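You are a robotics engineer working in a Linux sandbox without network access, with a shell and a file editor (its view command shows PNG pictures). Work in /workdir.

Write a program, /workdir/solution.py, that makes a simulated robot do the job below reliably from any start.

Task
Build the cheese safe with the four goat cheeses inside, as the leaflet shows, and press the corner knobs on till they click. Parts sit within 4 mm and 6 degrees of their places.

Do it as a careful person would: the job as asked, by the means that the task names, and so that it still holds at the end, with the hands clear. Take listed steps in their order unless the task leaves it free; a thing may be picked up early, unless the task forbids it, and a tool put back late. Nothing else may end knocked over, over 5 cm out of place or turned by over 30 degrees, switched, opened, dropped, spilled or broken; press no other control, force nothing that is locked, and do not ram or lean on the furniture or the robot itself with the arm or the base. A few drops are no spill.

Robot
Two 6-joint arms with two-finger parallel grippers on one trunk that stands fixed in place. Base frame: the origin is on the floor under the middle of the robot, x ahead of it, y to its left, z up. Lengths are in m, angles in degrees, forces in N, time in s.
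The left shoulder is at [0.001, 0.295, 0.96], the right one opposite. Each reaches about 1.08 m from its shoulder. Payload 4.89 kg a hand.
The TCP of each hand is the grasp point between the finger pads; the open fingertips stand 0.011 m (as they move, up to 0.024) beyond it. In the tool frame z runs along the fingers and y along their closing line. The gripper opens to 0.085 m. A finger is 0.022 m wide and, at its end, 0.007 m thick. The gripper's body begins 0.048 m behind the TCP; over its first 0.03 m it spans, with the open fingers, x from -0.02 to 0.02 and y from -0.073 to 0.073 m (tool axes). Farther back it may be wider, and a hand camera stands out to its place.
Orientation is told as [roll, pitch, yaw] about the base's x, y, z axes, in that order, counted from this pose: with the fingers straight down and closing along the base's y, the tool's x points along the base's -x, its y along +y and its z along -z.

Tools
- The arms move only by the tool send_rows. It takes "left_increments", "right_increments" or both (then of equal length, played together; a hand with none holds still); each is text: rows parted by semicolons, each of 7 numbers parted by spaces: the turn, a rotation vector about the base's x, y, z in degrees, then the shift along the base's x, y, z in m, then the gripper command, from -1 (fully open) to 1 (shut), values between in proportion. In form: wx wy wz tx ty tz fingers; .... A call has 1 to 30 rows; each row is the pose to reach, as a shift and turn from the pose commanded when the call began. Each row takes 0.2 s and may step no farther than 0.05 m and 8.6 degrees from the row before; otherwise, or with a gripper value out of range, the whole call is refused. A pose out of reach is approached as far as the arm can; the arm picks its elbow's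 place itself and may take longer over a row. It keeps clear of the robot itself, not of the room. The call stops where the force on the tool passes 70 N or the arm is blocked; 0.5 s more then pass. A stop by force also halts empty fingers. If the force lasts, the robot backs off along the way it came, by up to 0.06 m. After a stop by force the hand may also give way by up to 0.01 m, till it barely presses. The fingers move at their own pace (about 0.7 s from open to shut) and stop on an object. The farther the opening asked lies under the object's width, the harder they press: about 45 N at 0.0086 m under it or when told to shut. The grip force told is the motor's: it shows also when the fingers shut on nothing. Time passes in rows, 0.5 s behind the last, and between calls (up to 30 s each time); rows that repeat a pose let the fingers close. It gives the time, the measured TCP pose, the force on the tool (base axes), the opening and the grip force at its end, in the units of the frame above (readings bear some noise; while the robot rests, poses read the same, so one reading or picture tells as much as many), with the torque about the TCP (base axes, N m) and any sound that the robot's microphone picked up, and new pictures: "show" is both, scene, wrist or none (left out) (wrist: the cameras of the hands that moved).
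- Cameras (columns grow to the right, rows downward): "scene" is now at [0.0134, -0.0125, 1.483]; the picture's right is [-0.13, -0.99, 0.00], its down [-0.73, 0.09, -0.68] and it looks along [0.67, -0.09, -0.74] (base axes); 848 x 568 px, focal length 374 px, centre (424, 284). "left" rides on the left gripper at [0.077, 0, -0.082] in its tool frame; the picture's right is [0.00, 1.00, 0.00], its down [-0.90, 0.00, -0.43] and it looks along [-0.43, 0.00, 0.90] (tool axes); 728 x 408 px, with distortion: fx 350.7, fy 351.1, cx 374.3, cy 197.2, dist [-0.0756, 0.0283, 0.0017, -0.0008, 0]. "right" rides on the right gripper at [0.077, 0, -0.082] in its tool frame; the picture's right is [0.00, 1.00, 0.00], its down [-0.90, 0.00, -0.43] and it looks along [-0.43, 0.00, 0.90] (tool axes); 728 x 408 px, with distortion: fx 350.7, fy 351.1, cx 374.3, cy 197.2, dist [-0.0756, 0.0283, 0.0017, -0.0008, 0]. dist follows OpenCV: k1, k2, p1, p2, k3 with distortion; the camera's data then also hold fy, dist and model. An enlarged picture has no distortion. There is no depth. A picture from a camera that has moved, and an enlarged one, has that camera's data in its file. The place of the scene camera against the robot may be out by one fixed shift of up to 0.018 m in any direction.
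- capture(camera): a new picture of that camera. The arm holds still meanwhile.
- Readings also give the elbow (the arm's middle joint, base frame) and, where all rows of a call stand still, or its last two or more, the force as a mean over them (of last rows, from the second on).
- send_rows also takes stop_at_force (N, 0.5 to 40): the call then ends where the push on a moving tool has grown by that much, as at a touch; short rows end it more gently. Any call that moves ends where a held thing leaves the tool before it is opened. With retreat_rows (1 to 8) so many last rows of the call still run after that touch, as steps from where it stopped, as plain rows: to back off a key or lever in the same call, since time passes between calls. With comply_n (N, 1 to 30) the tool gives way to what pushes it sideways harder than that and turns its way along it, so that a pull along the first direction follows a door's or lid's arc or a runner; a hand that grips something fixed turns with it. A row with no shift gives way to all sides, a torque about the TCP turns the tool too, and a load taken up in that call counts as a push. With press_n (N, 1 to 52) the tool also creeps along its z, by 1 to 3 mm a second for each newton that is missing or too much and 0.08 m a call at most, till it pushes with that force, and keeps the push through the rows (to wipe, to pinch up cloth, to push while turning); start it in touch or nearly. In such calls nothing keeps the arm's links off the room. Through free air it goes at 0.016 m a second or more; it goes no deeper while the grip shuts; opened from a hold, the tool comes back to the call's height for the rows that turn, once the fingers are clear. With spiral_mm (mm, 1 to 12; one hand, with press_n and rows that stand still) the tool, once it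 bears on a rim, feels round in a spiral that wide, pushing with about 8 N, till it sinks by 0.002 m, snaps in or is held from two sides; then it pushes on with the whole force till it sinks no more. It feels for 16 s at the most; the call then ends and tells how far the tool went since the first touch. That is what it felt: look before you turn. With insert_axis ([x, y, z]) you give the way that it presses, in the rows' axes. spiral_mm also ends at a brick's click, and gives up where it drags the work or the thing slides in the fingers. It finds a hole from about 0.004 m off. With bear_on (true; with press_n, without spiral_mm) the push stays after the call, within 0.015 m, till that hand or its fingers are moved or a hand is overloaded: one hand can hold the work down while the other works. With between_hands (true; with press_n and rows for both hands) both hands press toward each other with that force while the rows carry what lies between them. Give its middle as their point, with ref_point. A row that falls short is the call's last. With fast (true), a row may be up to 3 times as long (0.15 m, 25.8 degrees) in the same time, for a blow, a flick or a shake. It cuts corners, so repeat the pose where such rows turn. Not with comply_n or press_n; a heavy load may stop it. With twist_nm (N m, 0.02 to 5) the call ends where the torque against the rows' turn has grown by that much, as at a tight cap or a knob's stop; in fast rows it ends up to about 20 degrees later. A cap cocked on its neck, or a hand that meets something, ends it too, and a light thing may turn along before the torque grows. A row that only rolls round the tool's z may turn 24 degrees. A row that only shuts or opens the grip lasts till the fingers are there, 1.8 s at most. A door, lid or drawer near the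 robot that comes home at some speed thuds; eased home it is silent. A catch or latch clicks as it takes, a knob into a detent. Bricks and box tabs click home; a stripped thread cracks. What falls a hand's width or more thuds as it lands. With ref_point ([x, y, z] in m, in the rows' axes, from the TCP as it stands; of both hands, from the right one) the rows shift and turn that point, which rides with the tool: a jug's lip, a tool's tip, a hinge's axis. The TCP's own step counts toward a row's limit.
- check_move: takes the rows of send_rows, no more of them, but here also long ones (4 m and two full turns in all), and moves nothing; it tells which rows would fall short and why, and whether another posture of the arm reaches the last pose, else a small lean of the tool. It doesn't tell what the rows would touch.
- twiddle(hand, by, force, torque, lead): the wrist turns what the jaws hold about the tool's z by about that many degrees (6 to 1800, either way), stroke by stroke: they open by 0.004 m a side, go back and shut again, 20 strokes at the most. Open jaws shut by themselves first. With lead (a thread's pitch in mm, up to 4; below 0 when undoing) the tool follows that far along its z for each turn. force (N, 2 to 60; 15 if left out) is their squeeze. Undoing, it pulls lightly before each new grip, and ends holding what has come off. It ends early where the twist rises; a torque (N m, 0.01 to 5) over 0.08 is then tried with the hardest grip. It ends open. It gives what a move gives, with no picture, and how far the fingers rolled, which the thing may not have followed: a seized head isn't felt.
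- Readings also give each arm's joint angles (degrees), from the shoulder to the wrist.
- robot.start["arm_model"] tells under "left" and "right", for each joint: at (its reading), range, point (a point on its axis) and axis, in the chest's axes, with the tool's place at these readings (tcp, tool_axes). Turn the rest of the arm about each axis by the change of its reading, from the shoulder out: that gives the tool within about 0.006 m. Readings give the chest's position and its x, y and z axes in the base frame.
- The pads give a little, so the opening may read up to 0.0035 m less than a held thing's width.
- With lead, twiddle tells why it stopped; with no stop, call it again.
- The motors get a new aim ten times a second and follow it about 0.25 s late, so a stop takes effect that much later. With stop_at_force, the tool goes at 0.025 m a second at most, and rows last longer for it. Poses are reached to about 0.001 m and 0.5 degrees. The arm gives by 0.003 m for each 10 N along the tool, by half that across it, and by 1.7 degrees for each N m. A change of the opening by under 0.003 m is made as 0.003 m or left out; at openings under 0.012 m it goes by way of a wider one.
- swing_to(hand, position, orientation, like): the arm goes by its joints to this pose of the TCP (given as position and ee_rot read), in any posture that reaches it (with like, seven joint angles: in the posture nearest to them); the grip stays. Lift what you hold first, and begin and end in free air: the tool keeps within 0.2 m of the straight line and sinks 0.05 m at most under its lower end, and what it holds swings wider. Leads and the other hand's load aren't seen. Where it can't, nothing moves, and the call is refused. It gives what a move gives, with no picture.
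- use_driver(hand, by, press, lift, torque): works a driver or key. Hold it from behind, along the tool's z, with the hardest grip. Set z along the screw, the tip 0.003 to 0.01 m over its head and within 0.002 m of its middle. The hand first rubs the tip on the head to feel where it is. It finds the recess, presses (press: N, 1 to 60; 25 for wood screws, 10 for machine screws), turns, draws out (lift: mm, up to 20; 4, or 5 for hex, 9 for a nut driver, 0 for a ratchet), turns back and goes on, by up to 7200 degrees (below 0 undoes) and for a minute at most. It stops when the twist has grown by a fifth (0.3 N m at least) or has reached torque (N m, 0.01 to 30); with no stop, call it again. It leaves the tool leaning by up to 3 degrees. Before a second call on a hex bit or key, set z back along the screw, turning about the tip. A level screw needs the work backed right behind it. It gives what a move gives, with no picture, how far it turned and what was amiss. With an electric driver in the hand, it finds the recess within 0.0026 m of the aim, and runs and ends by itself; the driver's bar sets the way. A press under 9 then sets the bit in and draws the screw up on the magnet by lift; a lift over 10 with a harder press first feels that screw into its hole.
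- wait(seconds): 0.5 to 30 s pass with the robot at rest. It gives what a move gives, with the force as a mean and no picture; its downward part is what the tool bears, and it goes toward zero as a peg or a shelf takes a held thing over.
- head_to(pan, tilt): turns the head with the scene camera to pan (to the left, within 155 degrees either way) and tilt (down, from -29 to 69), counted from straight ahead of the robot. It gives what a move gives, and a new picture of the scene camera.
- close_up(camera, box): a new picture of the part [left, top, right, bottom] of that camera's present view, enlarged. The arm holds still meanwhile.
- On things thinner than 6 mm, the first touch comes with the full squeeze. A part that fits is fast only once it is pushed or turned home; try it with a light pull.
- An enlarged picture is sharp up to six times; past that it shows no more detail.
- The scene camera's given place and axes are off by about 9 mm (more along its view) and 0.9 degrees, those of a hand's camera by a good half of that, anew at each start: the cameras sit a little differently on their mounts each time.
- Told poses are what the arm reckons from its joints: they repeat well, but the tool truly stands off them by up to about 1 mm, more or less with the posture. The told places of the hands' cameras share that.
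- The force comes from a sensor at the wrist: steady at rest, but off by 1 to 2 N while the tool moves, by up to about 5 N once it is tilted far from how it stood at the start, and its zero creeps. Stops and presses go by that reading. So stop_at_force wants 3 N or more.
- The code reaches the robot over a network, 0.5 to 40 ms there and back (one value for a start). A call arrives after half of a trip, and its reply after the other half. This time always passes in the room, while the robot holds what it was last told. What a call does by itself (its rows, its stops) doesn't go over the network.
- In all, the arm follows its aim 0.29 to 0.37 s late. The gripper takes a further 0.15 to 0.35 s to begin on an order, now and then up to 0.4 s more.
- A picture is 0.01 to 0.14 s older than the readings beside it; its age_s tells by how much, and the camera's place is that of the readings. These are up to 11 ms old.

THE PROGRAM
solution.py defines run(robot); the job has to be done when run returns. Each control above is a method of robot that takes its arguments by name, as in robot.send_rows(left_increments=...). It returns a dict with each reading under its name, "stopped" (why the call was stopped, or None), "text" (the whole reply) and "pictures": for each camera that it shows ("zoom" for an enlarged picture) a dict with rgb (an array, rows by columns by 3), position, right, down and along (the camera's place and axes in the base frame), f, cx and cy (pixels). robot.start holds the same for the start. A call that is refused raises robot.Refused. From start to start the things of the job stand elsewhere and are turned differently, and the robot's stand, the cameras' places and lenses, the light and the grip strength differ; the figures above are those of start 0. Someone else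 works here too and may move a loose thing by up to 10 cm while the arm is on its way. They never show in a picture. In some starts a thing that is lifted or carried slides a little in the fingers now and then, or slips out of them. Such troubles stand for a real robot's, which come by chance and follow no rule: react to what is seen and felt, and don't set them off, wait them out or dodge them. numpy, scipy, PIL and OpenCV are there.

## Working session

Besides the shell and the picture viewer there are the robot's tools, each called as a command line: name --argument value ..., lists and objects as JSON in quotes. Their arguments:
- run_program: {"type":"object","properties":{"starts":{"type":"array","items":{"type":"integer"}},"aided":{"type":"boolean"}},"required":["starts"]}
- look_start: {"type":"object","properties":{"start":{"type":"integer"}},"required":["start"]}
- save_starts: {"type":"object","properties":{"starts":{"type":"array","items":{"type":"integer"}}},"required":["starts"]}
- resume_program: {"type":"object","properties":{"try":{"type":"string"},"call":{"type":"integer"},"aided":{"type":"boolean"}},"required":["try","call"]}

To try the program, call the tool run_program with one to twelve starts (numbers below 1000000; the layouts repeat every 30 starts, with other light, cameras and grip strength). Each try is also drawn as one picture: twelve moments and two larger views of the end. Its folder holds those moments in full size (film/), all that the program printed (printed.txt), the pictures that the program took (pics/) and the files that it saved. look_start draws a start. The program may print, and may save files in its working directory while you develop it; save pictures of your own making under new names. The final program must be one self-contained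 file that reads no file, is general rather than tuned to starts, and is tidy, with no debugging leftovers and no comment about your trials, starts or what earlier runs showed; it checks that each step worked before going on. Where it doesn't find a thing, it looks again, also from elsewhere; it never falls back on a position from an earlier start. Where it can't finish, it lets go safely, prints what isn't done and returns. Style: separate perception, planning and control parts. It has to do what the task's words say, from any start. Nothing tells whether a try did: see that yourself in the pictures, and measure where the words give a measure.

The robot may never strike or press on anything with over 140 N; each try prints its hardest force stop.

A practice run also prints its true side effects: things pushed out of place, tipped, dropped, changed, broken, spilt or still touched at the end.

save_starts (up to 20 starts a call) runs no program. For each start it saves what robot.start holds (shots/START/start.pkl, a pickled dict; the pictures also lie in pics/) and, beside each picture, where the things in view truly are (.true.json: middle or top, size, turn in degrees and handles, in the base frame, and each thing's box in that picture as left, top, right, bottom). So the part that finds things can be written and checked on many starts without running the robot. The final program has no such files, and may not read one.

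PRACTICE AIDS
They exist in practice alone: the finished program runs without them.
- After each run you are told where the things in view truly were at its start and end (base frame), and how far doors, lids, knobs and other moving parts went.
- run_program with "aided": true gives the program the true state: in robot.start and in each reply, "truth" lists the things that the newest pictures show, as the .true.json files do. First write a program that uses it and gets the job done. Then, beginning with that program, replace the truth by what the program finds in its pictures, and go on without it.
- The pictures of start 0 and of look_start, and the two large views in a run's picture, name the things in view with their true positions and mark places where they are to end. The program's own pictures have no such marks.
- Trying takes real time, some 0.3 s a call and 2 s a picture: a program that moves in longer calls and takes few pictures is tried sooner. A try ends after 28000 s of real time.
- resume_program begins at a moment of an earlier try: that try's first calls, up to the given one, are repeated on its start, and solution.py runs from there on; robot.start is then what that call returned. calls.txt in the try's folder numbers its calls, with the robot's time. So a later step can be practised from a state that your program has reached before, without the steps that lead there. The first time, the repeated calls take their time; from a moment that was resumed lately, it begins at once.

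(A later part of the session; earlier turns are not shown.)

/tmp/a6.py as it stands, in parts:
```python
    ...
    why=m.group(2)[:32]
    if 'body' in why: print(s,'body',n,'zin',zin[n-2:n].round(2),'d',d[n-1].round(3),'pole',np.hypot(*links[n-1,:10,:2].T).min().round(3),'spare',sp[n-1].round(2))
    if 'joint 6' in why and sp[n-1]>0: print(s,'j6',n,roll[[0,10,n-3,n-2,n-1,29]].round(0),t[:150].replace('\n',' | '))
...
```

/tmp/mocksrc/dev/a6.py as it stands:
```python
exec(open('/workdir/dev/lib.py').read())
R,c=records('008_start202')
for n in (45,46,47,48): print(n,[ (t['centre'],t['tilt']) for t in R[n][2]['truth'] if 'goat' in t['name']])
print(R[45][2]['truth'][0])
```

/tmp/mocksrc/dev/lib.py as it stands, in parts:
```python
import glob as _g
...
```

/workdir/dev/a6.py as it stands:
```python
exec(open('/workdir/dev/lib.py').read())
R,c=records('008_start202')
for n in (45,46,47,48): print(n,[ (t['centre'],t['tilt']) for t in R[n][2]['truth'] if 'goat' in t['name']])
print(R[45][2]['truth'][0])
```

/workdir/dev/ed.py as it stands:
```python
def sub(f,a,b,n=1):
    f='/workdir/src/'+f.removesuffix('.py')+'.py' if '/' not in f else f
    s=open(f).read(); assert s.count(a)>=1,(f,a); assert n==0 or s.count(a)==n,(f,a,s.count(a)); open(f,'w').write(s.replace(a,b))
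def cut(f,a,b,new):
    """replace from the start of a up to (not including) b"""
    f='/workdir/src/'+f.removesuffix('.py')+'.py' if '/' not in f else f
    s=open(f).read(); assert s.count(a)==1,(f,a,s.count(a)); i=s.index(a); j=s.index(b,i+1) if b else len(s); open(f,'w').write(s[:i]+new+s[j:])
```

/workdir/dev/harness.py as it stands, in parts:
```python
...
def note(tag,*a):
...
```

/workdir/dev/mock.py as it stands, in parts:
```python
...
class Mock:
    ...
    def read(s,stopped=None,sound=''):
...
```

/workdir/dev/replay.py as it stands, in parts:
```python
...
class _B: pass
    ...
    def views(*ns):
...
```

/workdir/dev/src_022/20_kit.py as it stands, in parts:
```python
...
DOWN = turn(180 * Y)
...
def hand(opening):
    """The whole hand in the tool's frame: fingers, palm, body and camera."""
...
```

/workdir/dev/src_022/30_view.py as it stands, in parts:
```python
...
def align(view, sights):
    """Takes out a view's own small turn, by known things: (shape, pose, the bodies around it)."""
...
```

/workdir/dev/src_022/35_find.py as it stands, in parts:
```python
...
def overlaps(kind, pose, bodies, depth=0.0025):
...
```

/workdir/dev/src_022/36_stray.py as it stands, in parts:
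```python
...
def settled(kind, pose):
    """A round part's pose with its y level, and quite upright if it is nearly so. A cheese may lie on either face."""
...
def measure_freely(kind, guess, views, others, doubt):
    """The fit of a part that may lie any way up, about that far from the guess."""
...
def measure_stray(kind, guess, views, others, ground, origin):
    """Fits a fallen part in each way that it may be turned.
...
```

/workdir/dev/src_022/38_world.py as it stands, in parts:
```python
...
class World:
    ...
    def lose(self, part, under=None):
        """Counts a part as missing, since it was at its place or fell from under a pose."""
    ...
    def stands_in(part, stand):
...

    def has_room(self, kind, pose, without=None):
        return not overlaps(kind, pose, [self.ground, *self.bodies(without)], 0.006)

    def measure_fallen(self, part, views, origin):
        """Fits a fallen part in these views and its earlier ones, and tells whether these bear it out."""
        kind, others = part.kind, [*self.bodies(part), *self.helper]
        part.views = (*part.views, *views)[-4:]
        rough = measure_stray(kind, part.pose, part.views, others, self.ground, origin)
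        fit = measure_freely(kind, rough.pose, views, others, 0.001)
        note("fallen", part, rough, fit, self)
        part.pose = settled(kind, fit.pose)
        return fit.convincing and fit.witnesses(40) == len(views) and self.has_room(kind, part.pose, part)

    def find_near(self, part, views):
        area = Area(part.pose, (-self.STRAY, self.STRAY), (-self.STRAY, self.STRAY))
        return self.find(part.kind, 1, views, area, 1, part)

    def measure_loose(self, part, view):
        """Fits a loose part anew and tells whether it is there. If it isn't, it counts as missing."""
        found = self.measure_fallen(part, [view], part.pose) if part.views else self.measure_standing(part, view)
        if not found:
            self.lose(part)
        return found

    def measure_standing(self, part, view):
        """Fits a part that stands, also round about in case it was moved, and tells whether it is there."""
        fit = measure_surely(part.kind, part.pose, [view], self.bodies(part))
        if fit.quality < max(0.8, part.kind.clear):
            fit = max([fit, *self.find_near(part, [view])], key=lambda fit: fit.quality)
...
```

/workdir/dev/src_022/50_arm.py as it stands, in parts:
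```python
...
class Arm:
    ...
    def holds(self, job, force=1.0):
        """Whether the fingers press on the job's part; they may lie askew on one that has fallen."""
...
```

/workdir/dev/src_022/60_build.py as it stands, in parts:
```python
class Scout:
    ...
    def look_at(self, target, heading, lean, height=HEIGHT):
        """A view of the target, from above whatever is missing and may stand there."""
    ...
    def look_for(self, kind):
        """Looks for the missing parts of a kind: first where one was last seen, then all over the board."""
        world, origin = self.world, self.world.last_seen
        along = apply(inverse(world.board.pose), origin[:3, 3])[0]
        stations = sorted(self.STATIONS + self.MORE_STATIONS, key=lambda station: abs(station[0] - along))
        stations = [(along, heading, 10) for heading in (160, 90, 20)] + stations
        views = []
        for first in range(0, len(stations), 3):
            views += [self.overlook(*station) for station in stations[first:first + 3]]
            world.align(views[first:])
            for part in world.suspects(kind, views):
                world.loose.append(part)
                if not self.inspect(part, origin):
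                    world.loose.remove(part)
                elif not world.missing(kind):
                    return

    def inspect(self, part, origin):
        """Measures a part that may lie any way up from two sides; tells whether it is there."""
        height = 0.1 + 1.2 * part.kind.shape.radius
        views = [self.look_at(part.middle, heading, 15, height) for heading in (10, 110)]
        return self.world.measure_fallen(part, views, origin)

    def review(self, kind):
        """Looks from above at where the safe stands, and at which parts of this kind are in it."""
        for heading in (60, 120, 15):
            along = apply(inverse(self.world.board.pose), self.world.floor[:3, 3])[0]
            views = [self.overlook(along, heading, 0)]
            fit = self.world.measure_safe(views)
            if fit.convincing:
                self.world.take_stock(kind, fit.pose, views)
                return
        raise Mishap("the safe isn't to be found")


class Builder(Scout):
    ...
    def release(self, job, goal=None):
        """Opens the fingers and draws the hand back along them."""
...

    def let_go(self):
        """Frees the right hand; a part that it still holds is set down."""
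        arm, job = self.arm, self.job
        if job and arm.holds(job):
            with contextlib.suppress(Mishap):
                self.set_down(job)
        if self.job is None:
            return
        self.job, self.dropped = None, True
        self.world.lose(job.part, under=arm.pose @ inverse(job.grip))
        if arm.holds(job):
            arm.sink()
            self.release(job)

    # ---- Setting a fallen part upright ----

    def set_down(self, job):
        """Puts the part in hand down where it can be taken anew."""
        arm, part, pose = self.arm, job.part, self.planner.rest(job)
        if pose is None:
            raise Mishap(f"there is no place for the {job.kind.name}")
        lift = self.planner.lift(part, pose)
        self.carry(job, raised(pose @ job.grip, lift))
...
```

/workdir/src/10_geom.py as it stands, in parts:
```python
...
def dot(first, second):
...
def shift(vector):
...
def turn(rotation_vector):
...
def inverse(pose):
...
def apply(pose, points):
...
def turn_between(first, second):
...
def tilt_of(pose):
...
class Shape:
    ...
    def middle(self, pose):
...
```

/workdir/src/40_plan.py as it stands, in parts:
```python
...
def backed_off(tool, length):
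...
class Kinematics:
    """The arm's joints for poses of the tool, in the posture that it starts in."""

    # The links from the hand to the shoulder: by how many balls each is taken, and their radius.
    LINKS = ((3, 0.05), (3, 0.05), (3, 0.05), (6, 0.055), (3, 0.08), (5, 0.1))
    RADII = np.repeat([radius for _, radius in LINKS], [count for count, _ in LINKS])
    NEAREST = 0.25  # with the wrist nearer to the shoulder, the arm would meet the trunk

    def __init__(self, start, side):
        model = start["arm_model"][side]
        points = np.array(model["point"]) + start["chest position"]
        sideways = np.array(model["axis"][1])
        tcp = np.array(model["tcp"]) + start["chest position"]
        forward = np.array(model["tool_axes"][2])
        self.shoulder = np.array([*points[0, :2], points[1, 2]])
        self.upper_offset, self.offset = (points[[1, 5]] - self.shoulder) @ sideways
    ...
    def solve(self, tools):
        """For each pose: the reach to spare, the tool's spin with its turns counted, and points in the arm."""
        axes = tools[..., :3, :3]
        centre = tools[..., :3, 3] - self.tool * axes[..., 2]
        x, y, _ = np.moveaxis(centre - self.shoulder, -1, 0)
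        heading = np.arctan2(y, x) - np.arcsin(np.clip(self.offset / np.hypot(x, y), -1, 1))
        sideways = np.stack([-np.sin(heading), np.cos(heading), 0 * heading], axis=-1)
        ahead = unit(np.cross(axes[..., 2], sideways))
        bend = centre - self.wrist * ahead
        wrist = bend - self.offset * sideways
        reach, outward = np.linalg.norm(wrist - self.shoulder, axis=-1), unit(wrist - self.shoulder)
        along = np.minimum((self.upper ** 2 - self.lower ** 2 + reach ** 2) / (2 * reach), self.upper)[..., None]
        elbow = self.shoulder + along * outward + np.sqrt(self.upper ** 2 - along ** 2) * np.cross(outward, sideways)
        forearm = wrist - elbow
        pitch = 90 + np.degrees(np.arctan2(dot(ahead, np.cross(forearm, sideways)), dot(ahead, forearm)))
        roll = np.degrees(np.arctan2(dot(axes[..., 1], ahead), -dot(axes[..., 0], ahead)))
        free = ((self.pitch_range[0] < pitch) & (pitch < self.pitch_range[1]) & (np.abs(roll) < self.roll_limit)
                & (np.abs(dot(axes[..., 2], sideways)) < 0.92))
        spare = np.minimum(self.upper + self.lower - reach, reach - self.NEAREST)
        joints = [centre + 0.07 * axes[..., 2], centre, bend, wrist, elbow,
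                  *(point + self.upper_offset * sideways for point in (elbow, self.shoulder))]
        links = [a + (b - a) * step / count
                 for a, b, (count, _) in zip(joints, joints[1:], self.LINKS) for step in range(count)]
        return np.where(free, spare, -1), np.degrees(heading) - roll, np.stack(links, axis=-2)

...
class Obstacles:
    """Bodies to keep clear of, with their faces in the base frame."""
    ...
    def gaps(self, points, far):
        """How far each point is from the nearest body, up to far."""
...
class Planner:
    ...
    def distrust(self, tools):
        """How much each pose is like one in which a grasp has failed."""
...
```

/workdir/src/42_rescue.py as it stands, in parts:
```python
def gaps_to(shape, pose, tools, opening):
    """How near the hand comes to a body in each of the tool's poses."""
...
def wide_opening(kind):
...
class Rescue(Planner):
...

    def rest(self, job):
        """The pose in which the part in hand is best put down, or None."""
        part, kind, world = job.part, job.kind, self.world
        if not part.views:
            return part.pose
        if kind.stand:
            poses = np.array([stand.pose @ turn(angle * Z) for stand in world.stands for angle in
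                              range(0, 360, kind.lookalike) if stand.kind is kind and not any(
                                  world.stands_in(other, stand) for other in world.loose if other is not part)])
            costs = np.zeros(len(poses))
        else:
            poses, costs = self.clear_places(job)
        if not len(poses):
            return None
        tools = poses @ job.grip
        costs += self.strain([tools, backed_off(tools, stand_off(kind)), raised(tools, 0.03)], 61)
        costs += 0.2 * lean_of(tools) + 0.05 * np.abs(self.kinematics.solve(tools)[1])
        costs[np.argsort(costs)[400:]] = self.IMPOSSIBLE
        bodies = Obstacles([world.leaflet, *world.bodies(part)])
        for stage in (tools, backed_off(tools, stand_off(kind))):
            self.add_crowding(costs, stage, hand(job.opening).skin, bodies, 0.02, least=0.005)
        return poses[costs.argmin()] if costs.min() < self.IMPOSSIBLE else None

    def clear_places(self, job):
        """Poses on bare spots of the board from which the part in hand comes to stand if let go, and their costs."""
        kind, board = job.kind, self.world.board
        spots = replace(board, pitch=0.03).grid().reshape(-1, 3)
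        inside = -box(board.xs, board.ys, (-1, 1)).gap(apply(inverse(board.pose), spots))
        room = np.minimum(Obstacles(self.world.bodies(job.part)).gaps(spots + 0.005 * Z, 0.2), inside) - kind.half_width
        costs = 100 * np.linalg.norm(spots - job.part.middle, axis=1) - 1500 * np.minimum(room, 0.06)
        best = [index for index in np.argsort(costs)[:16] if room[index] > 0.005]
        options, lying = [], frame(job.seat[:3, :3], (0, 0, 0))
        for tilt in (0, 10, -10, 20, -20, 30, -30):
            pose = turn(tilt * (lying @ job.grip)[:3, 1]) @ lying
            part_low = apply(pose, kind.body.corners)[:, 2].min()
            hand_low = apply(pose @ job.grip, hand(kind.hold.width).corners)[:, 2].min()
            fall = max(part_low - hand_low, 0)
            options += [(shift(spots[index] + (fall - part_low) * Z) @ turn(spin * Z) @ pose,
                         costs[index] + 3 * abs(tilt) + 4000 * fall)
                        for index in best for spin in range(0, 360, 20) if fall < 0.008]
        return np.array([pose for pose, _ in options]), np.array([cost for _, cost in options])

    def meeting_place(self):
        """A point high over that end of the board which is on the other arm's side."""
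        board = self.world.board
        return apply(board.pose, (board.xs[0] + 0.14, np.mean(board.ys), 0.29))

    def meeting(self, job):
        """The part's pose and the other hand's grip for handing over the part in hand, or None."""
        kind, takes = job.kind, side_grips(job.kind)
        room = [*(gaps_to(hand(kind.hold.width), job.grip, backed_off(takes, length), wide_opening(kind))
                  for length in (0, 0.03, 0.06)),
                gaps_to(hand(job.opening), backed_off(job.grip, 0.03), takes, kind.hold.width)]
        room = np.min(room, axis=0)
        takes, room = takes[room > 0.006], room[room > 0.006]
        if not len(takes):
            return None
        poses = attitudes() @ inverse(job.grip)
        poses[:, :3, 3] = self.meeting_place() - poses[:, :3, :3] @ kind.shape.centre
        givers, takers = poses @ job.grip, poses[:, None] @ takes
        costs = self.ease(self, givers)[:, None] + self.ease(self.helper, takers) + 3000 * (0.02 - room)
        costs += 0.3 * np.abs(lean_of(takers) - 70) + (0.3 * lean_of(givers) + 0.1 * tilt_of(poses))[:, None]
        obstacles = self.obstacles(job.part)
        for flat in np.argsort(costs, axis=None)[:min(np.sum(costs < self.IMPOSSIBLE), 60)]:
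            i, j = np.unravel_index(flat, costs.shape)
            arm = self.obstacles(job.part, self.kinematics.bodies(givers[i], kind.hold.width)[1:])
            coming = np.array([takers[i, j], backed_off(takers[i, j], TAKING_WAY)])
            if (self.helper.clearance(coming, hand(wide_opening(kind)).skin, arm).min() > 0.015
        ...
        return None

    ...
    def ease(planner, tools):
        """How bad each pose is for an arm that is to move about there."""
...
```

```bash
cd /workdir; sed -i "s/if 'body' in why/if 'robot' in why/; /joint 6/d" /tmp/a6.py; python /tmp/a6.py
```

```text
right body 22 zin [0.49 0.53] d [0.247 0.304 0.348 0.246] pole 0.395 spare -0.11
right body 26 zin [0.41 0.44] d [0.282 0.296 0.34  0.24 ] pole 0.353 spare -0.11
right body 27 zin [-0.92 -0.93] d [0.096 0.131 0.162 0.112] pole 0.302 spare -1.0
right body 23 zin [-0.81 -0.84] d [0.16  0.147 0.179 0.124] pole 0.133 spare 0.24
right body 30 zin [-0.71 -0.74] d [0.174 0.164 0.197 0.137] pole 0.118 spare 0.02
left body 25 zin [-0.87 -0.89] d [0.145 0.137 0.169 0.116] pole 0.129 spare 0.15
left body 23 zin [-0.82 -0.85] d [0.159 0.145 0.177 0.123] pole 0.131 spare 0.21
left body 21 zin [-0.85 -0.88] d [0.179 0.139 0.171 0.118] pole 0.27 spare 0.23
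left body 12 zin [0.46 0.5 ] d [0.229 0.301 0.345 0.243] pole 0.393 spare 0.14
left body 20 zin [-0.83 -0.86] d [0.143 0.144 0.176 0.122] pole 0.336 spare 0.28
left body 20 zin [-0.85 -0.86] d [0.138 0.143 0.174 0.121] pole 0.206 spare 0.26
left body 19 zin [-0.84 -0.87] d [0.112 0.141 0.173 0.119] pole 0.172 spare 0.15
left body 19 zin [-0.85 -0.88] d [0.136 0.14  0.172 0.119] pole 0.379 spare 0.26
left body 29 zin [-0.86 -0.89] d [0.105 0.139 0.171 0.118] pole 0.144 spare 0.28
left body 25 zin [-0.92 -0.91] d [0.094 0.133 0.165 0.114] pole 0.31 spare 0.27
left body 30 zin [-0.82 -0.84] d [0.181 0.147 0.179 0.124] pole 0.155 spare 0.12
left body 24 zin [-0.8 -0.8] d [0.152 0.134 0.154 0.124] pole 0.429 spare 0.05
left body 17 zin [-0.82 -0.85] d [0.144 0.145 0.177 0.123] pole 0.241 spare 0.18
[0.028 0.032 0.034 0.037 0.039 0.042 0.044 0.046 0.047 0.05  0.052 0.054 0.054 0.054 0.056 0.056 0.056 0.057 0.057 0.057] [-0.98 -0.98 -0.97 -0.97 -0.96 -0.96 -0.95 -0.94 -0.94 -0.93 -0.93 -0.92 -0.92 -0.92 -0.92 -0.92 -0.91 -0.91 -0.91 -0.91]
```

```bash
cd /workdir; cat src/36_stray.py; cat src/35_find.py
```

```text
class Palette:
    """The tones in which each sort of thing shows, learnt from views of known scenery.

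    Scenery is a list of (sort, shape, pose); what lies outside it is of the sort None.
    """

    LOW, PITCH, BINS = (2.4, -0.7, -1.3), (0.1, 0.04, 0.04), (34, 55, 50)

    def __init__(self, views, scenery):
        counts = collections.defaultdict(lambda: np.zeros(self.BINS, np.float32))
        for view in views:
            cells = self.cells(view)
            for sort, mask in self.masks(view, scenery)[0].items():
                inside = cv2.erode(mask, np.ones((3, 3))) * view.uncovered > 0
                np.add.at(counts[sort].reshape(-1), cells[inside], 1)
        self.chances = {sort: ndimage.gaussian_filter(count, (2, 1, 1)).ravel() / max(count.sum(), 1)
                        for sort, count in counts.items()}

    def cells(self, view):
        indices = np.moveaxis((view.tones - self.LOW) / self.PITCH, -1, 0).astype(int)
        return np.ravel_multi_index(indices, self.BINS, mode="clip")

    @staticmethod
    def masks(view, scenery):
        """Where the view shows each sort of thing, and how far ahead."""
        things, depths = view.render([body for _, *body in scenery])
        sorts = [sort for sort, *_ in scenery] + [None]
        return {sort: np.array([other == sort for other in sorts], np.uint8)[things] for sort in set(sorts)}, depths

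    def evidence(self, kind, view, scenery):
        """For each pixel, from -1 to 1, how much better a part of this kind explains it than the scenery does."""
        cells, (masks, depths) = self.cells(view), self.masks(view, scenery)
        expected = np.max([self.chances[sort][cells] * cv2.dilate(mask, np.ones((5, 5)))
                           for sort, mask in masks.items() if sort in self.chances], axis=0)
        odds = (self.chances[kind][cells] + 1e-5) / (expected + 1e-5)
        return np.tanh(np.log(odds) / 2) * view.uncovered, depths * view.uncovered.clip(1e-6)


class Volume:
    """For each cell of the room over an area, how much the views speak for a stray part of a kind there."""

    def __init__(self, kind, views, scenery, palette, area, heights):
        self.kind, self.pitch = kind, area.pitch
        self.origin = area.pose @ shift((area.xs[0], area.ys[0], heights[0]))
        layers = np.arange(*heights, area.pitch)
        total = np.zeros((len(layers), *area.grid().shape[:2]), np.float32)
        count = np.ones_like(total)
        for view in views:
            maps = np.float32(np.dstack(palette.evidence(kind, view, scenery)).clip(max=9))
            for index, height in enumerate(layers):
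                grid = area.grid(height)
                evidence, depth = np.moveaxis(view.sample(maps, grid), -1, 0)
                shown = (grid - view.pose[:3, 3]) @ view.pose[:3, 2] < depth * (depth > 0.01)
                total[index] += shown * np.where(evidence < 0, 1.5 * evidence, evidence)
                count[index] += shown
        self.cells = (total / count).T

    def scores(self, cells, rotations, middles):
        """The mean of the cells that the part fills in each pose, given in the volume's own frame."""
        points = rotations.as_matrix() @ (self.kind.shape.core - self.kind.shape.centre).T + middles[..., None]
        indices = np.moveaxis(points / self.pitch + 0.5, 1, 0).astype(int)
        inside = ((indices >= 0) & (indices < np.reshape(cells.shape, (3, 1, 1)))).all(axis=0)
        return np.where(inside, cells.ravel()[np.ravel_multi_index(indices, cells.shape, mode="clip")], -1).mean(axis=1)

    def guesses(self, count):
        """Up to count rough poses in which the part fills the best cells, each at another place, the best first."""
        shape, generator = self.kind.shape, np.random.default_rng(0)
        sharp = ndimage.gaussian_filter(self.cells, 0.6)
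        blurred = ndimage.gaussian_filter(ndimage.maximum_filter(sharp, 3), 1)
        seeds = np.argwhere(sharp > max(0.12, 0.4 * sharp.max())) * self.pitch
        if not len(seeds):
            return []
        rotations = Rotation.random(60000, generator)
        middles = (generator.choice(seeds, len(rotations))
                   - rotations.apply(generator.choice(shape.core, len(rotations)) - shape.centre))
        best = np.argsort(-self.scores(blurred, rotations, middles))[:400]
        rotations, middles = rotations[best], middles[best]
        for cells, stride in ((blurred, 0.008), (blurred, 0.004), (sharp, 0.003), (sharp, 0.0015)):
            scores = self.scores(cells, rotations, middles)
            for _ in range(50):
                nudges = generator.normal(0, stride, (2, *middles.shape)) * (generator.random((2, *middles.shape)) < 0.5)
                turned, moved = rotations * Rotation.from_rotvec(nudges[0] / shape.radius), middles + nudges[1]
                new = self.scores(cells, turned, moved)
                better = new > scores
                rotations[better], middles[better], scores[better] = turned[better], moved[better], new[better]
        chosen = []
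        for index in np.argsort(-scores):
            if scores[index] > 0.08 and all(np.linalg.norm(middles[index] - middles[other]) > 0.02 for other in chosen):
                chosen.append(index)
        note("guesses", self.kind.name, scores[chosen[:count]])
        return [self.origin @ frame(rotations[index].as_matrix(), middles[index]) @ shift(-shape.centre)
                for index in chosen[:count]]


def settled(kind, pose):
    """A round part's pose with its y level, and quite upright if it is nearly so. A cheese may lie on either face."""
    if kind.symmetry:
        return pose
    if kind is CHEESE and tilt_of(pose) > 90:
        pose = pose @ about(kind.shape.centre, 180 * X)
    tilt = tilt_of(pose) * (tilt_of(pose) * kind.shape.radius > 0.17)
    heading = np.degrees(np.arctan2(pose[1, 2], pose[0, 2])) * (tilt > 0)
    return shift(kind.shape.middle(pose)) @ turn(heading * Z) @ turn(tilt * Y) @ shift(-kind.shape.centre)


def measure_freely(kind, guess, views, others, doubt):
    """The fit of a part that may lie any way up, about that far from the guess."""
    swing = np.degrees(doubt / kind.shape.radius)
    reaches = [reach for reach in (0.008, 0.005, 0.003, 0.0015, 0.001) if reach <= 2 * doubt]
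    return fit_shape(kind.shape, guess, views, (doubt, doubt, doubt, swing, swing, swing if kind.symmetry else 0),
                     others, axes=guess @ shift(kind.shape.centre), reaches=reaches)


def landed(kind, pose, supports):
    """The pose raised or lowered a little, so that the part rests on one of the bodies."""
    poses = [raised(pose, height) for height in np.arange(-0.024, 0.04, 0.002)]
    return next((pose for pose in poses if not overlaps(kind, pose, supports, 0.001)), pose)


def measure_stray(kind, guess, views, others, ground, origin):
    """Fits a fallen part in each way that it may be turned.

    Of equal fits, that wins which is more upright, or has its foot nearer the origin that it fell from.
    """

    def merit(fit):
        habit = -0.2 * distance(fit.pose, origin) if kind.stand else 0.03 * fit.pose[2, 2]
        sunk = overlaps(kind, fit.pose, [ground, *others], 0.004)
        return fit.quality + habit - 0.2 * sunk + 0.1 * (kind is FRONT and label_evidence(fit.pose, views, others))

    upright = shift(kind.shape.middle(guess)) @ turn(yaw_of(guess) * Z) @ shift(-kind.shape.centre)
    starts = [guess, landed(kind, upright, [ground, *others])]
    best = max((measure_freely(kind, start, views, others, 0.004) for start in starts), key=merit)
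    for _ in range(3):
        starts = [*(about(kind.shape.centre, flip) for flip in kind.flips), *map(shift, kind.echoes)]
        rival = max((measure_freely(kind, best.pose @ start, views, others, 0.003) for start in starts),
                    key=merit, default=best)
        if merit(rival) <= merit(best):
            break
        best = rival
    return best
@dataclass
class Area:
    """A level rectangle to search in: its frame, its ranges along that frame's x and y, and a grid."""

    pose: np.ndarray
    xs: tuple
    ys: tuple
    pitch: float = 0.003

    def widened(self, along, across, **changes):
        return replace(self, xs=np.add(self.xs, (-along, along)), ys=np.add(self.ys, (-across, across)), **changes)

    def grid(self, height=0.0, rim=0):
        """The grid's points in the base frame, with rim more of them on each side."""
        xs, ys = (low + self.pitch * np.arange(-rim, round((high - low) / self.pitch) + 1 + rim)
                  for low, high in (self.xs, self.ys))
        x, y = np.meshgrid(xs, ys)
        return apply(self.pose, np.dstack([x, y, np.full_like(x, height)]))


def rim_points(solid, count=20):
    """Points round the solid as seen from above, and the outward direction at each."""
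    flat = np.unique(solid.corners[:, :2].round(6), axis=0)
    ring = flat[ConvexHull(flat).vertices]
    sides = np.roll(ring, -1, axis=0) - ring
    ends = np.cumsum(np.linalg.norm(sides, axis=1))
    marks = (np.arange(count) + 0.5) * ends[-1] / count
    index = np.searchsorted(ends, marks)
    along = unit(sides[index])
    return ring[index] + sides[index] - (ends[index] - marks)[:, None] * along, along[:, ::-1] * (1, -1)


def contrasts(kind, views, area, yaws):
    """For each turn and each place of the area's grid, how far it stands out the way this kind of part does."""
    rim = int((1.5 * kind.half_width + 0.03) / area.pitch)
    rows, columns = area.grid().shape[:2]
    scores = np.zeros((len(yaws), rows, columns), np.float32)
    for solid, height, tone in kind.contrasts:
        points, outward = rim_points(solid)
        pairs = np.stack([points - 0.8 * area.pitch * outward, points + 2 * area.pitch * outward], axis=1)
        total, weight = np.zeros_like(scores), np.full_like(scores, 0.25 * len(points))
        grid = area.grid(height, rim)
        for view in views:
            seen = view.sample(view.uncovered, grid)
            layer = view.sample(view.tones, grid) @ np.float32(np.divide(tone, np.dot(tone, tone)))
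            for index, yaw in enumerate(yaws):
                for pair in np.round(pairs @ turn(yaw * Z)[:2, :2].T / area.pitch).astype(int) + rim:
                    inside, outside = (np.s_[y:y + rows, x:x + columns] for x, y in pair)
                    valid = seen[inside] * seen[outside]
                    total[index] += valid * np.clip(layer[inside] - layer[outside], -0.5, 1)
                    weight[index] += valid
        scores += total / weight / len(kind.contrasts)
    return scores


def spot(kind, views, area, count):
    """The places in the area that look most like this kind of part, as (contrast, rough pose)."""
    period = min(kind.lookalike or kind.symmetry, 180)
    yaws = np.arange(0, period, 6 if kind.half_width > 0.03 else 30) if period else (0,)
    scores, cells = contrasts(kind, views, area, yaws), area.grid()
    best, best_yaw = scores.max(axis=0), np.take(yaws, scores.argmax(axis=0))
    peaks = np.argwhere((best == ndimage.maximum_filter(best, 7)) & (best > 0.2))
    return [(best[peak], frame(area.pose[:3, :3], cells[peak]) @ turn(best_yaw[peak] * Z))
            for peak in sorted(map(tuple, peaks), key=lambda peak: -best[peak])[:count]]


def measure(kind, guess, views, others, doubt):
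    """The fit of a part that stands level, about that far from the guess."""
    swing = min(8, np.degrees(doubt / kind.half_width)) if kind.symmetry else 0
    reaches = [reach for reach in (0.012, 0.006, 0.003, 0.0015, 0.001) if reach <= 2 * doubt]
    return fit_shape(kind.shape, guess, views, (doubt, doubt, 0.0005, 0, 0, swing), others, reaches=reaches)


def label_evidence(pose, views, others):
    """Above 0 if the views show the front panel's label where this pose has it, below 0 if they show none."""
    label, rail = (apply(pose, [(side * x, -0.004, z) for side in (-1, 1) for x in xs for z in (0.1095, 0.1125)])
                   for xs in (np.linspace(0.002, 0.028, 7), np.linspace(0.037, 0.053, 5)))
    total = 0.0
    for view in views:
        frontal = unit(label.mean(axis=0) - view.pose[:3, 3]) @ pose[:3, 1]
        tones = [view.tones_at(points, others) for points in (label, rail)]
        if frontal > 0.25 and min(map(len, tones)) > 6:
            paler = np.median(tones[0][:, 2]) - np.median(tones[1][:, 2])
            total += frontal * (np.clip(paler / -REDDER[2], 0, 1) - 0.5)
    return total


def measure_surely(kind, guess, views, others):
    """Measures a part, and tries the shifts and turns after which it looks much the same."""
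    fit = measure(kind, guess, views, others, 0.002)
    echoes = [fit.pose @ shift(echo) for echo in kind.echoes if not echo[2]]
    fit = best_of([fit, *(measure(kind, echo, views, others, 0.002) for echo in echoes)])
    turns = np.arange(kind.lookalike, kind.symmetry, kind.lookalike) if kind.lookalike else ()
    fits = [fit, *(measure(kind, fit.pose @ turn(angle * Z), views, others, 0.001) for angle in turns)]
    note("facings", kind.name, [round(fit.evidence) for fit in fits], kind is FRONT and [round(label_evidence(fit.pose, views, others), 2) for fit in fits])
    return max(fits, key=lambda fit: label_evidence(fit.pose, views, others)) if kind is FRONT else best_of(fits)


def taken(point, bodies):
    return any(shape.gap(apply(inverse(pose), point)) < 0.009 for shape, pose in bodies)


def overlaps(kind, pose, bodies, depth=0.0025):
    points = apply(pose, kind.body.skin)
    return any(shape.gap(apply(inverse(other), points)).min() < -depth for shape, other in bodies
               if np.linalg.norm(kind.body.middle(pose) - shape.middle(other)) < kind.body.radius + shape.radius)


def find(kind, count, views, area, others, witnesses):
    """The fits of up to count parts of a kind in the area, each borne out by that many views."""
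    if count < 1:
        return []
    others, found = list(others), []
    turns = np.arange(-2, 3) * (3 if kind.half_width > 0.03 else 15) if kind.symmetry else (0,)
    guesses = (guess for _, guess in spot(kind, views, area, 300) if not taken(kind.body.middle(guess), others))
    guesses, tried = itertools.islice(guesses, 8 + 4 * count), []

    def likely(fit):
        return (fit.length > 3000 * kind.shape.radius and fit.quality > 0.4 and not overlaps(kind, fit.pose, others)
                and contrasts(kind, views, Area(fit.pose, (0, 0), (0, 0)), (0,)).item() > 0.1)

    while len(found) < count:
        tried = [measure(kind, fit.pose, views, others, 0.002) for fit in tried if likely(fit)]
        for guess in guesses:
            snapped = snap(kind.shape, [guess @ turn(angle * Z) for angle in turns], views, others)
            tried.append(measure(kind, snapped, views, others, 0.002))
            if tried[-1].quality > 0.7 and likely(tried[-1]):
                break
        best = max(filter(likely, tried), key=lambda fit: fit.quality, default=None)
        tried = [fit for fit in tried if fit is not best]
        best = best and measure_surely(kind, best.pose, views, others)
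        if best is None or not best.convincing:
            break
        note("found", kind.name, len(tried), best.quality, best.length, best.witnesses(2000 * kind.shape.radius))
        if best.witnesses(2000 * kind.shape.radius) >= witnesses:
            found.append(best)
            others.append((kind.body, best.pose))
    return found


def find_floor(view):
    """The pose of the safe's floor in a picture of the whole table, or None."""
    fits = []
    for height in np.arange(0.55, 0.96, 0.05):
        area = Area(shift(height * Z), (0.3, 1.2), (-0.8, 0.8), 0.007)
        for contrast, guess in spot(FLOOR, [view], area, 2):
            fit = fit_shape(FLOOR.shape, guess, [view], (0.03, 0.03, 0.03, 0, 0, 5), reaches=(0.012, 0.006, 0.003))
            if contrast > 0.45 and fit.quality > 0.7:
                fits.append((contrast + fit.quality, fit.pose))
    return max(fits, key=lambda pair: pair[0])[1] if fits else None


def grey_span(views, pose, reach, sides):
    """Where along the pose's y the grey board ends on each side, and the lesser step in tone there."""
    grid = Area(pose, sides, (-reach, reach), 0.004).grid()
    masks = [view.sample(view.uncovered, grid) for view in views]
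    layers = [view.sample(view.tones[..., 1], grid) for view in views]
    seen = sum(masks) > 0.5
    yellow = sum(layer * mask for layer, mask in zip(layers, masks)) / (sum(masks) + 1e-6)
    profile = np.array([np.percentile(row[shown], 15) if shown.sum() > 10 else np.nan
                        for row, shown in zip(yellow, seen)])
    rise = ndimage.uniform_filter1d(np.nan_to_num(profile[4:] - profile[:-4]), 3)
    across = apply(inverse(pose), grid[2:-2, 0])[:, 1]
    low, high = np.argmax(-rise * (across < -0.06)), np.argmax(rise * (across > 0.06))
    return (across[low], across[high]), min(-rise[low], rise[high])


def find_board(views, middle):
    """The grey board, whose edges run along the axes of a pose on it.

    Its x runs along its length, and its front, at -y, is the long side toward the robot.
    """
    poses = [middle @ turn(angle * Z) for angle in (0, 90, 180, 270)]
    spans = [(*grey_span(views, pose, 0.32, (-0.3, 0.3)), pose) for pose in poses if pose[:2, 1] @ pose[:2, 3] > 0]
    (front, back), _, pose = max(spans, key=lambda span: span[1])
    ends = grey_span(views, pose @ turn(-90 * Z), 0.65, (-back, -front))[0]
    note("board", [round(float(span[1]), 2) for span in spans], front, back, ends)
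    return Area(pose, ends, (front, back))
```

```bash
cd /workdir; cat > /tmp/e3.py <<'E'
exec(open('/workdir/dev/ed.py').read())
f='40_plan'
sub(f,'''    NEAREST = 0.25  # with the wrist nearer to the shoulder, the arm would meet the trunk
''','')
cut(f,'        free = ((self.pitch_range[0]','        joints = [centre + 0.07','''        inward = np.sign(self.offset) * dot(axes[..., 2], sideways)
        free = ((self.pitch_range[0] < pitch) & (pitch < self.pitch_range[1]) & (np.abs(roll) < self.roll_limit)
                & (-0.78 < inward) & (inward < 0.92))
        from_trunk = np.min([reach - 0.25, np.hypot(x, y) - 0.22, np.hypot(bend[..., 0], bend[..., 1]) - 0.18], axis=0)
        spare = np.minimum(self.upper + self.lower - reach, from_trunk)
''')
sub('36_stray','''def settled(kind, pose):
    """A round part's pose with its y level, and quite upright if it is nearly so. A cheese may lie on either face."""
    if kind.symmetry:
        return pose
''','''def settled(kind, pose, earlier):
    """Of the poses in which a part lies alike, that nearest to an earlier one.

    A round part gets its y level, and is quite upright if it is nearly so. A cheese may lie on either face.
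    """
    if kind.symmetry:
        alike = [pose @ turn(angle * Z) for angle in range(0, 360, kind.symmetry)]
        return min(alike, key=lambda option: turn_between(option, earlier))
''')
f='38_world'
cut(f,'    def has_room(self','    def find_near','''    def has_room(self, kind, pose, without=None):
        """Whether a part at this pose is neither sunk in something nor the double of a known one."""
        bodies = self.bodies(without)
        doubles = (shape is kind.body and np.linalg.norm(shape.middle(other) - shape.middle(pose)) < 0.01
                   for shape, other in bodies)
        return not any(doubles) and not overlaps(kind, pose, [self.ground, *bodies], 0.006)

    def notice_knocks(self, kind, views):
        """Follows the parts that a falling one has pushed askew in their stands; of its kind, they may be gone."""
        for part in [part for part in self.loose if part.kind.stand and not part.views]:
            fit = measure_freely(part.kind, part.pose, views, self.bodies(part), 0.003)
            note("knock", part.kind.name, fit.quality, fit.length, tilt_of(fit.pose))
            if fit.witnesses(150) >= 2 and fit.quality > 0.75 and 2 < tilt_of(fit.pose) < 10:
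                part.pose = fit.pose
            elif part.kind is kind and fit.length > 1000 and fit.quality < 0.45:
                self.loose.remove(part)

    def measure_fallen(self, part, views, origin):
        """Fits a fallen part in these views and its earlier ones; returns how many of these bear it out."""
        kind, others = part.kind, [*self.bodies(part), *self.helper]
        part.views = (*(view for view in part.views if view not in views), *views)[-4:]
        rough = measure_stray(kind, part.pose, part.views, others, self.ground, origin)
        fit = measure_freely(kind, rough.pose, views, others, 0.001)
        note("fallen", part, rough, fit, self)
        part.pose = settled(kind, fit.pose, part.pose)
        return fit.witnesses(40) if fit.convincing and self.has_room(kind, part.pose, part) else 0

''')
f='42_rescue'
cut(f,'    def rest(self, job):','        if not len(poses):','''    def rest(self, job):
        """The pose in which the part in hand is best put down, or None."""
        if not job.part.views:
            return job.part.pose
        return self.easiest(job, *(self.free_stands(job) if job.kind.stand else self.clear_places(job)))

    def any_rest(self, job):
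        """A pose on a bare spot in which the part hangs under the upright hand, or None."""
        return self.easiest(job, *self.clear_places(replace(job, seat=DOWN @ inverse(job.grip))))

    def easiest(self, job, poses, costs):
        """Of these poses with their costs, that in which the part in hand is best let go; or None."""
        kind, world = job.kind, self.world
''')
sub(f,'''        bodies = Obstacles([world.leaflet, *world.bodies(part)])
        for stage in (tools, backed_off''','''        bodies = Obstacles([world.leaflet, *world.bodies(job.part)])
        for stage in (tools, backed_off''')
cut(f,'    def clear_places(self, job):','        spots = replace','''    def free_stands(self, job):
        """The poses of the part in hand in the empty stands of its kind, and their costs."""
        kind, world = job.kind, self.world
        stands = [stand for stand in world.stands if stand.kind is kind and not any(
            world.stands_in(other, stand) for other in world.loose if other is not job.part)]
        poses = [stand.pose @ turn(angle * Z) for stand in stands for angle in range(0, 360, kind.lookalike)]
        return np.array(poses), np.zeros(len(poses))

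    def clear_places(self, job):
        """Poses on bare spots of the board from which the part in hand comes to rest if let go, and their costs."""
        kind, board, bodies = job.kind, self.world.board, Obstacles(self.world.bodies(job.part))
''')
sub(f,"Obstacles(self.world.bodies(job.part)).gaps(spots + 0.005 * Z, 0.2)","bodies.gaps(spots + 0.005 * Z, 0.2)")
cut(f,'''            part_low = apply(pose''','    def meeting_place','''            part_low = apply(pose, kind.body.corners)[:, 2].min()
            hand_low = apply(pose @ job.grip, hand(kind.hold.width).corners)[:, 2].min()
            fall = max(part_low - hand_low, 0)
            pose = shift((fall - part_low) * Z - kind.body.middle(pose) * (X + Y)) @ pose
            options += [(shift(spots[index]) @ turn(spin * Z) @ pose, costs[index] + 3 * abs(tilt) + 4000 * fall)
                        for index in best for spin in range(0, 360, 20) if fall < 0.008]
        options = [option for option in options if bodies.gaps(apply(option[0], kind.body.corners), 0.01).min() > 0.004]
        return np.array([pose for pose, _ in options]), np.array([cost for _, cost in options])

''')
cut(f,'''        room = [*(gaps_to(hand(kind.hold.width), job.grip''','''        takes, room = takes[room''','''        giving = [(kind.hold.width, job.grip, backed_off(takes, length), wide_opening(kind))
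                  for length in (0, 0.03, 0.06)]
        leaving = [(job.opening, backed_off(job.grip, length), takes, kind.hold.width) for length in (0, 0.03)]
        room = np.min([gaps_to(hand(opening), *stage) for opening, *stage in giving + leaving], axis=0)
''')
sub(f,'''        costs = self.ease(self, givers)[:, None] + self.ease(self.helper, takers) + 3000 * (0.02 - room)
''','''        costs = self.ease(self, givers)[:, None] + self.ease(self.helper, takers) + 3000 * (0.02 - room)
        costs += self.helper.distrust(takers)
''')
f='60_build'
sub(f,'''            world.align(views[first:])
''','''            world.align(views[first:])
            world.notice_knocks(kind, views[first:])
''')
cut(f,'''        height = 0.1 + 1.2 * part''','    def review(self','''        height, views = 0.1 + 1.2 * part.kind.shape.radius, []
        for headings in ((10, 110), (60, 160)):
            views += [self.look_at(part.middle, heading, 15, height) for heading in headings]
            witnesses = self.world.measure_fallen(part, views, origin)
            if witnesses != 1:
                break
        return witnesses > 1

''')
cut(f,'    def let_go(self):','    # ---- Setting a fallen','''    def let_go(self):
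        """Frees the right hand; a part that it still holds is set down, upright if that can be done."""
        arm, job = self.arm, self.job
        for way in (self.park_helper, self.set_down, self.lay_down):
            with contextlib.suppress(Mishap):
                if way == self.park_helper:
                    way()
                elif self.job and arm.holds(job):
                    way(job)
        if self.job:
            self.job, self.dropped = None, True
            self.world.lose(job.part, under=arm.pose @ inverse(job.grip))
            if arm.holds(job):
                self.release(job)

''')
E
python /tmp/e3.py; sed -n '/class View/,/^class /p' src/30_view.py | head -30; grep -n "__eq__\|@dataclass" src/30_view.py
```

```text
class View:
    """A picture, its camera, and the hand that stood in front of the camera."""

    DIRECTIONS = 8
    UNSEEN = -10000  # the pixel of a point that isn't in front of the camera

    def __init__(self, picture, mount=np.eye(4), hand=()):
        self.rgb = np.asarray(picture["rgb"], np.float32)
        axes = np.column_stack([picture["right"], picture["down"], picture["along"]])
        self.told = rigid(frame(axes, picture["position"]))
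        self.mount = mount
        self.hand = list(hand)
        self.focal = np.array([picture["f"], picture.get("fy", picture["f"])])
        self.middle = np.array([picture["cx"], picture["cy"]]) - 0.5
        self.distortion = picture.get("dist")
        self.size = np.array(self.rgb.shape[1::-1])

    @property
    def pose(self):
        return self.told @ self.mount

    def pixels(self, local):
        """The pixels of points in the camera's frame."""
        depth = np.maximum(local[..., 2], 1e-3)
        x, y = (local[..., 0] / depth).clip(-2, 2), (local[..., 1] / depth).clip(-2, 2)
        if self.distortion is not None:
            k1, k2, p1, p2, k3 = self.distortion
            r2 = x * x + y * y
            scale = 1 + r2 * (k1 + r2 * (k2 + r2 * k3))
            x, y = (x * scale + 2 * p1 * x * y + p2 * (r2 + 2 * x * x),
234:@dataclass(eq=False)
```

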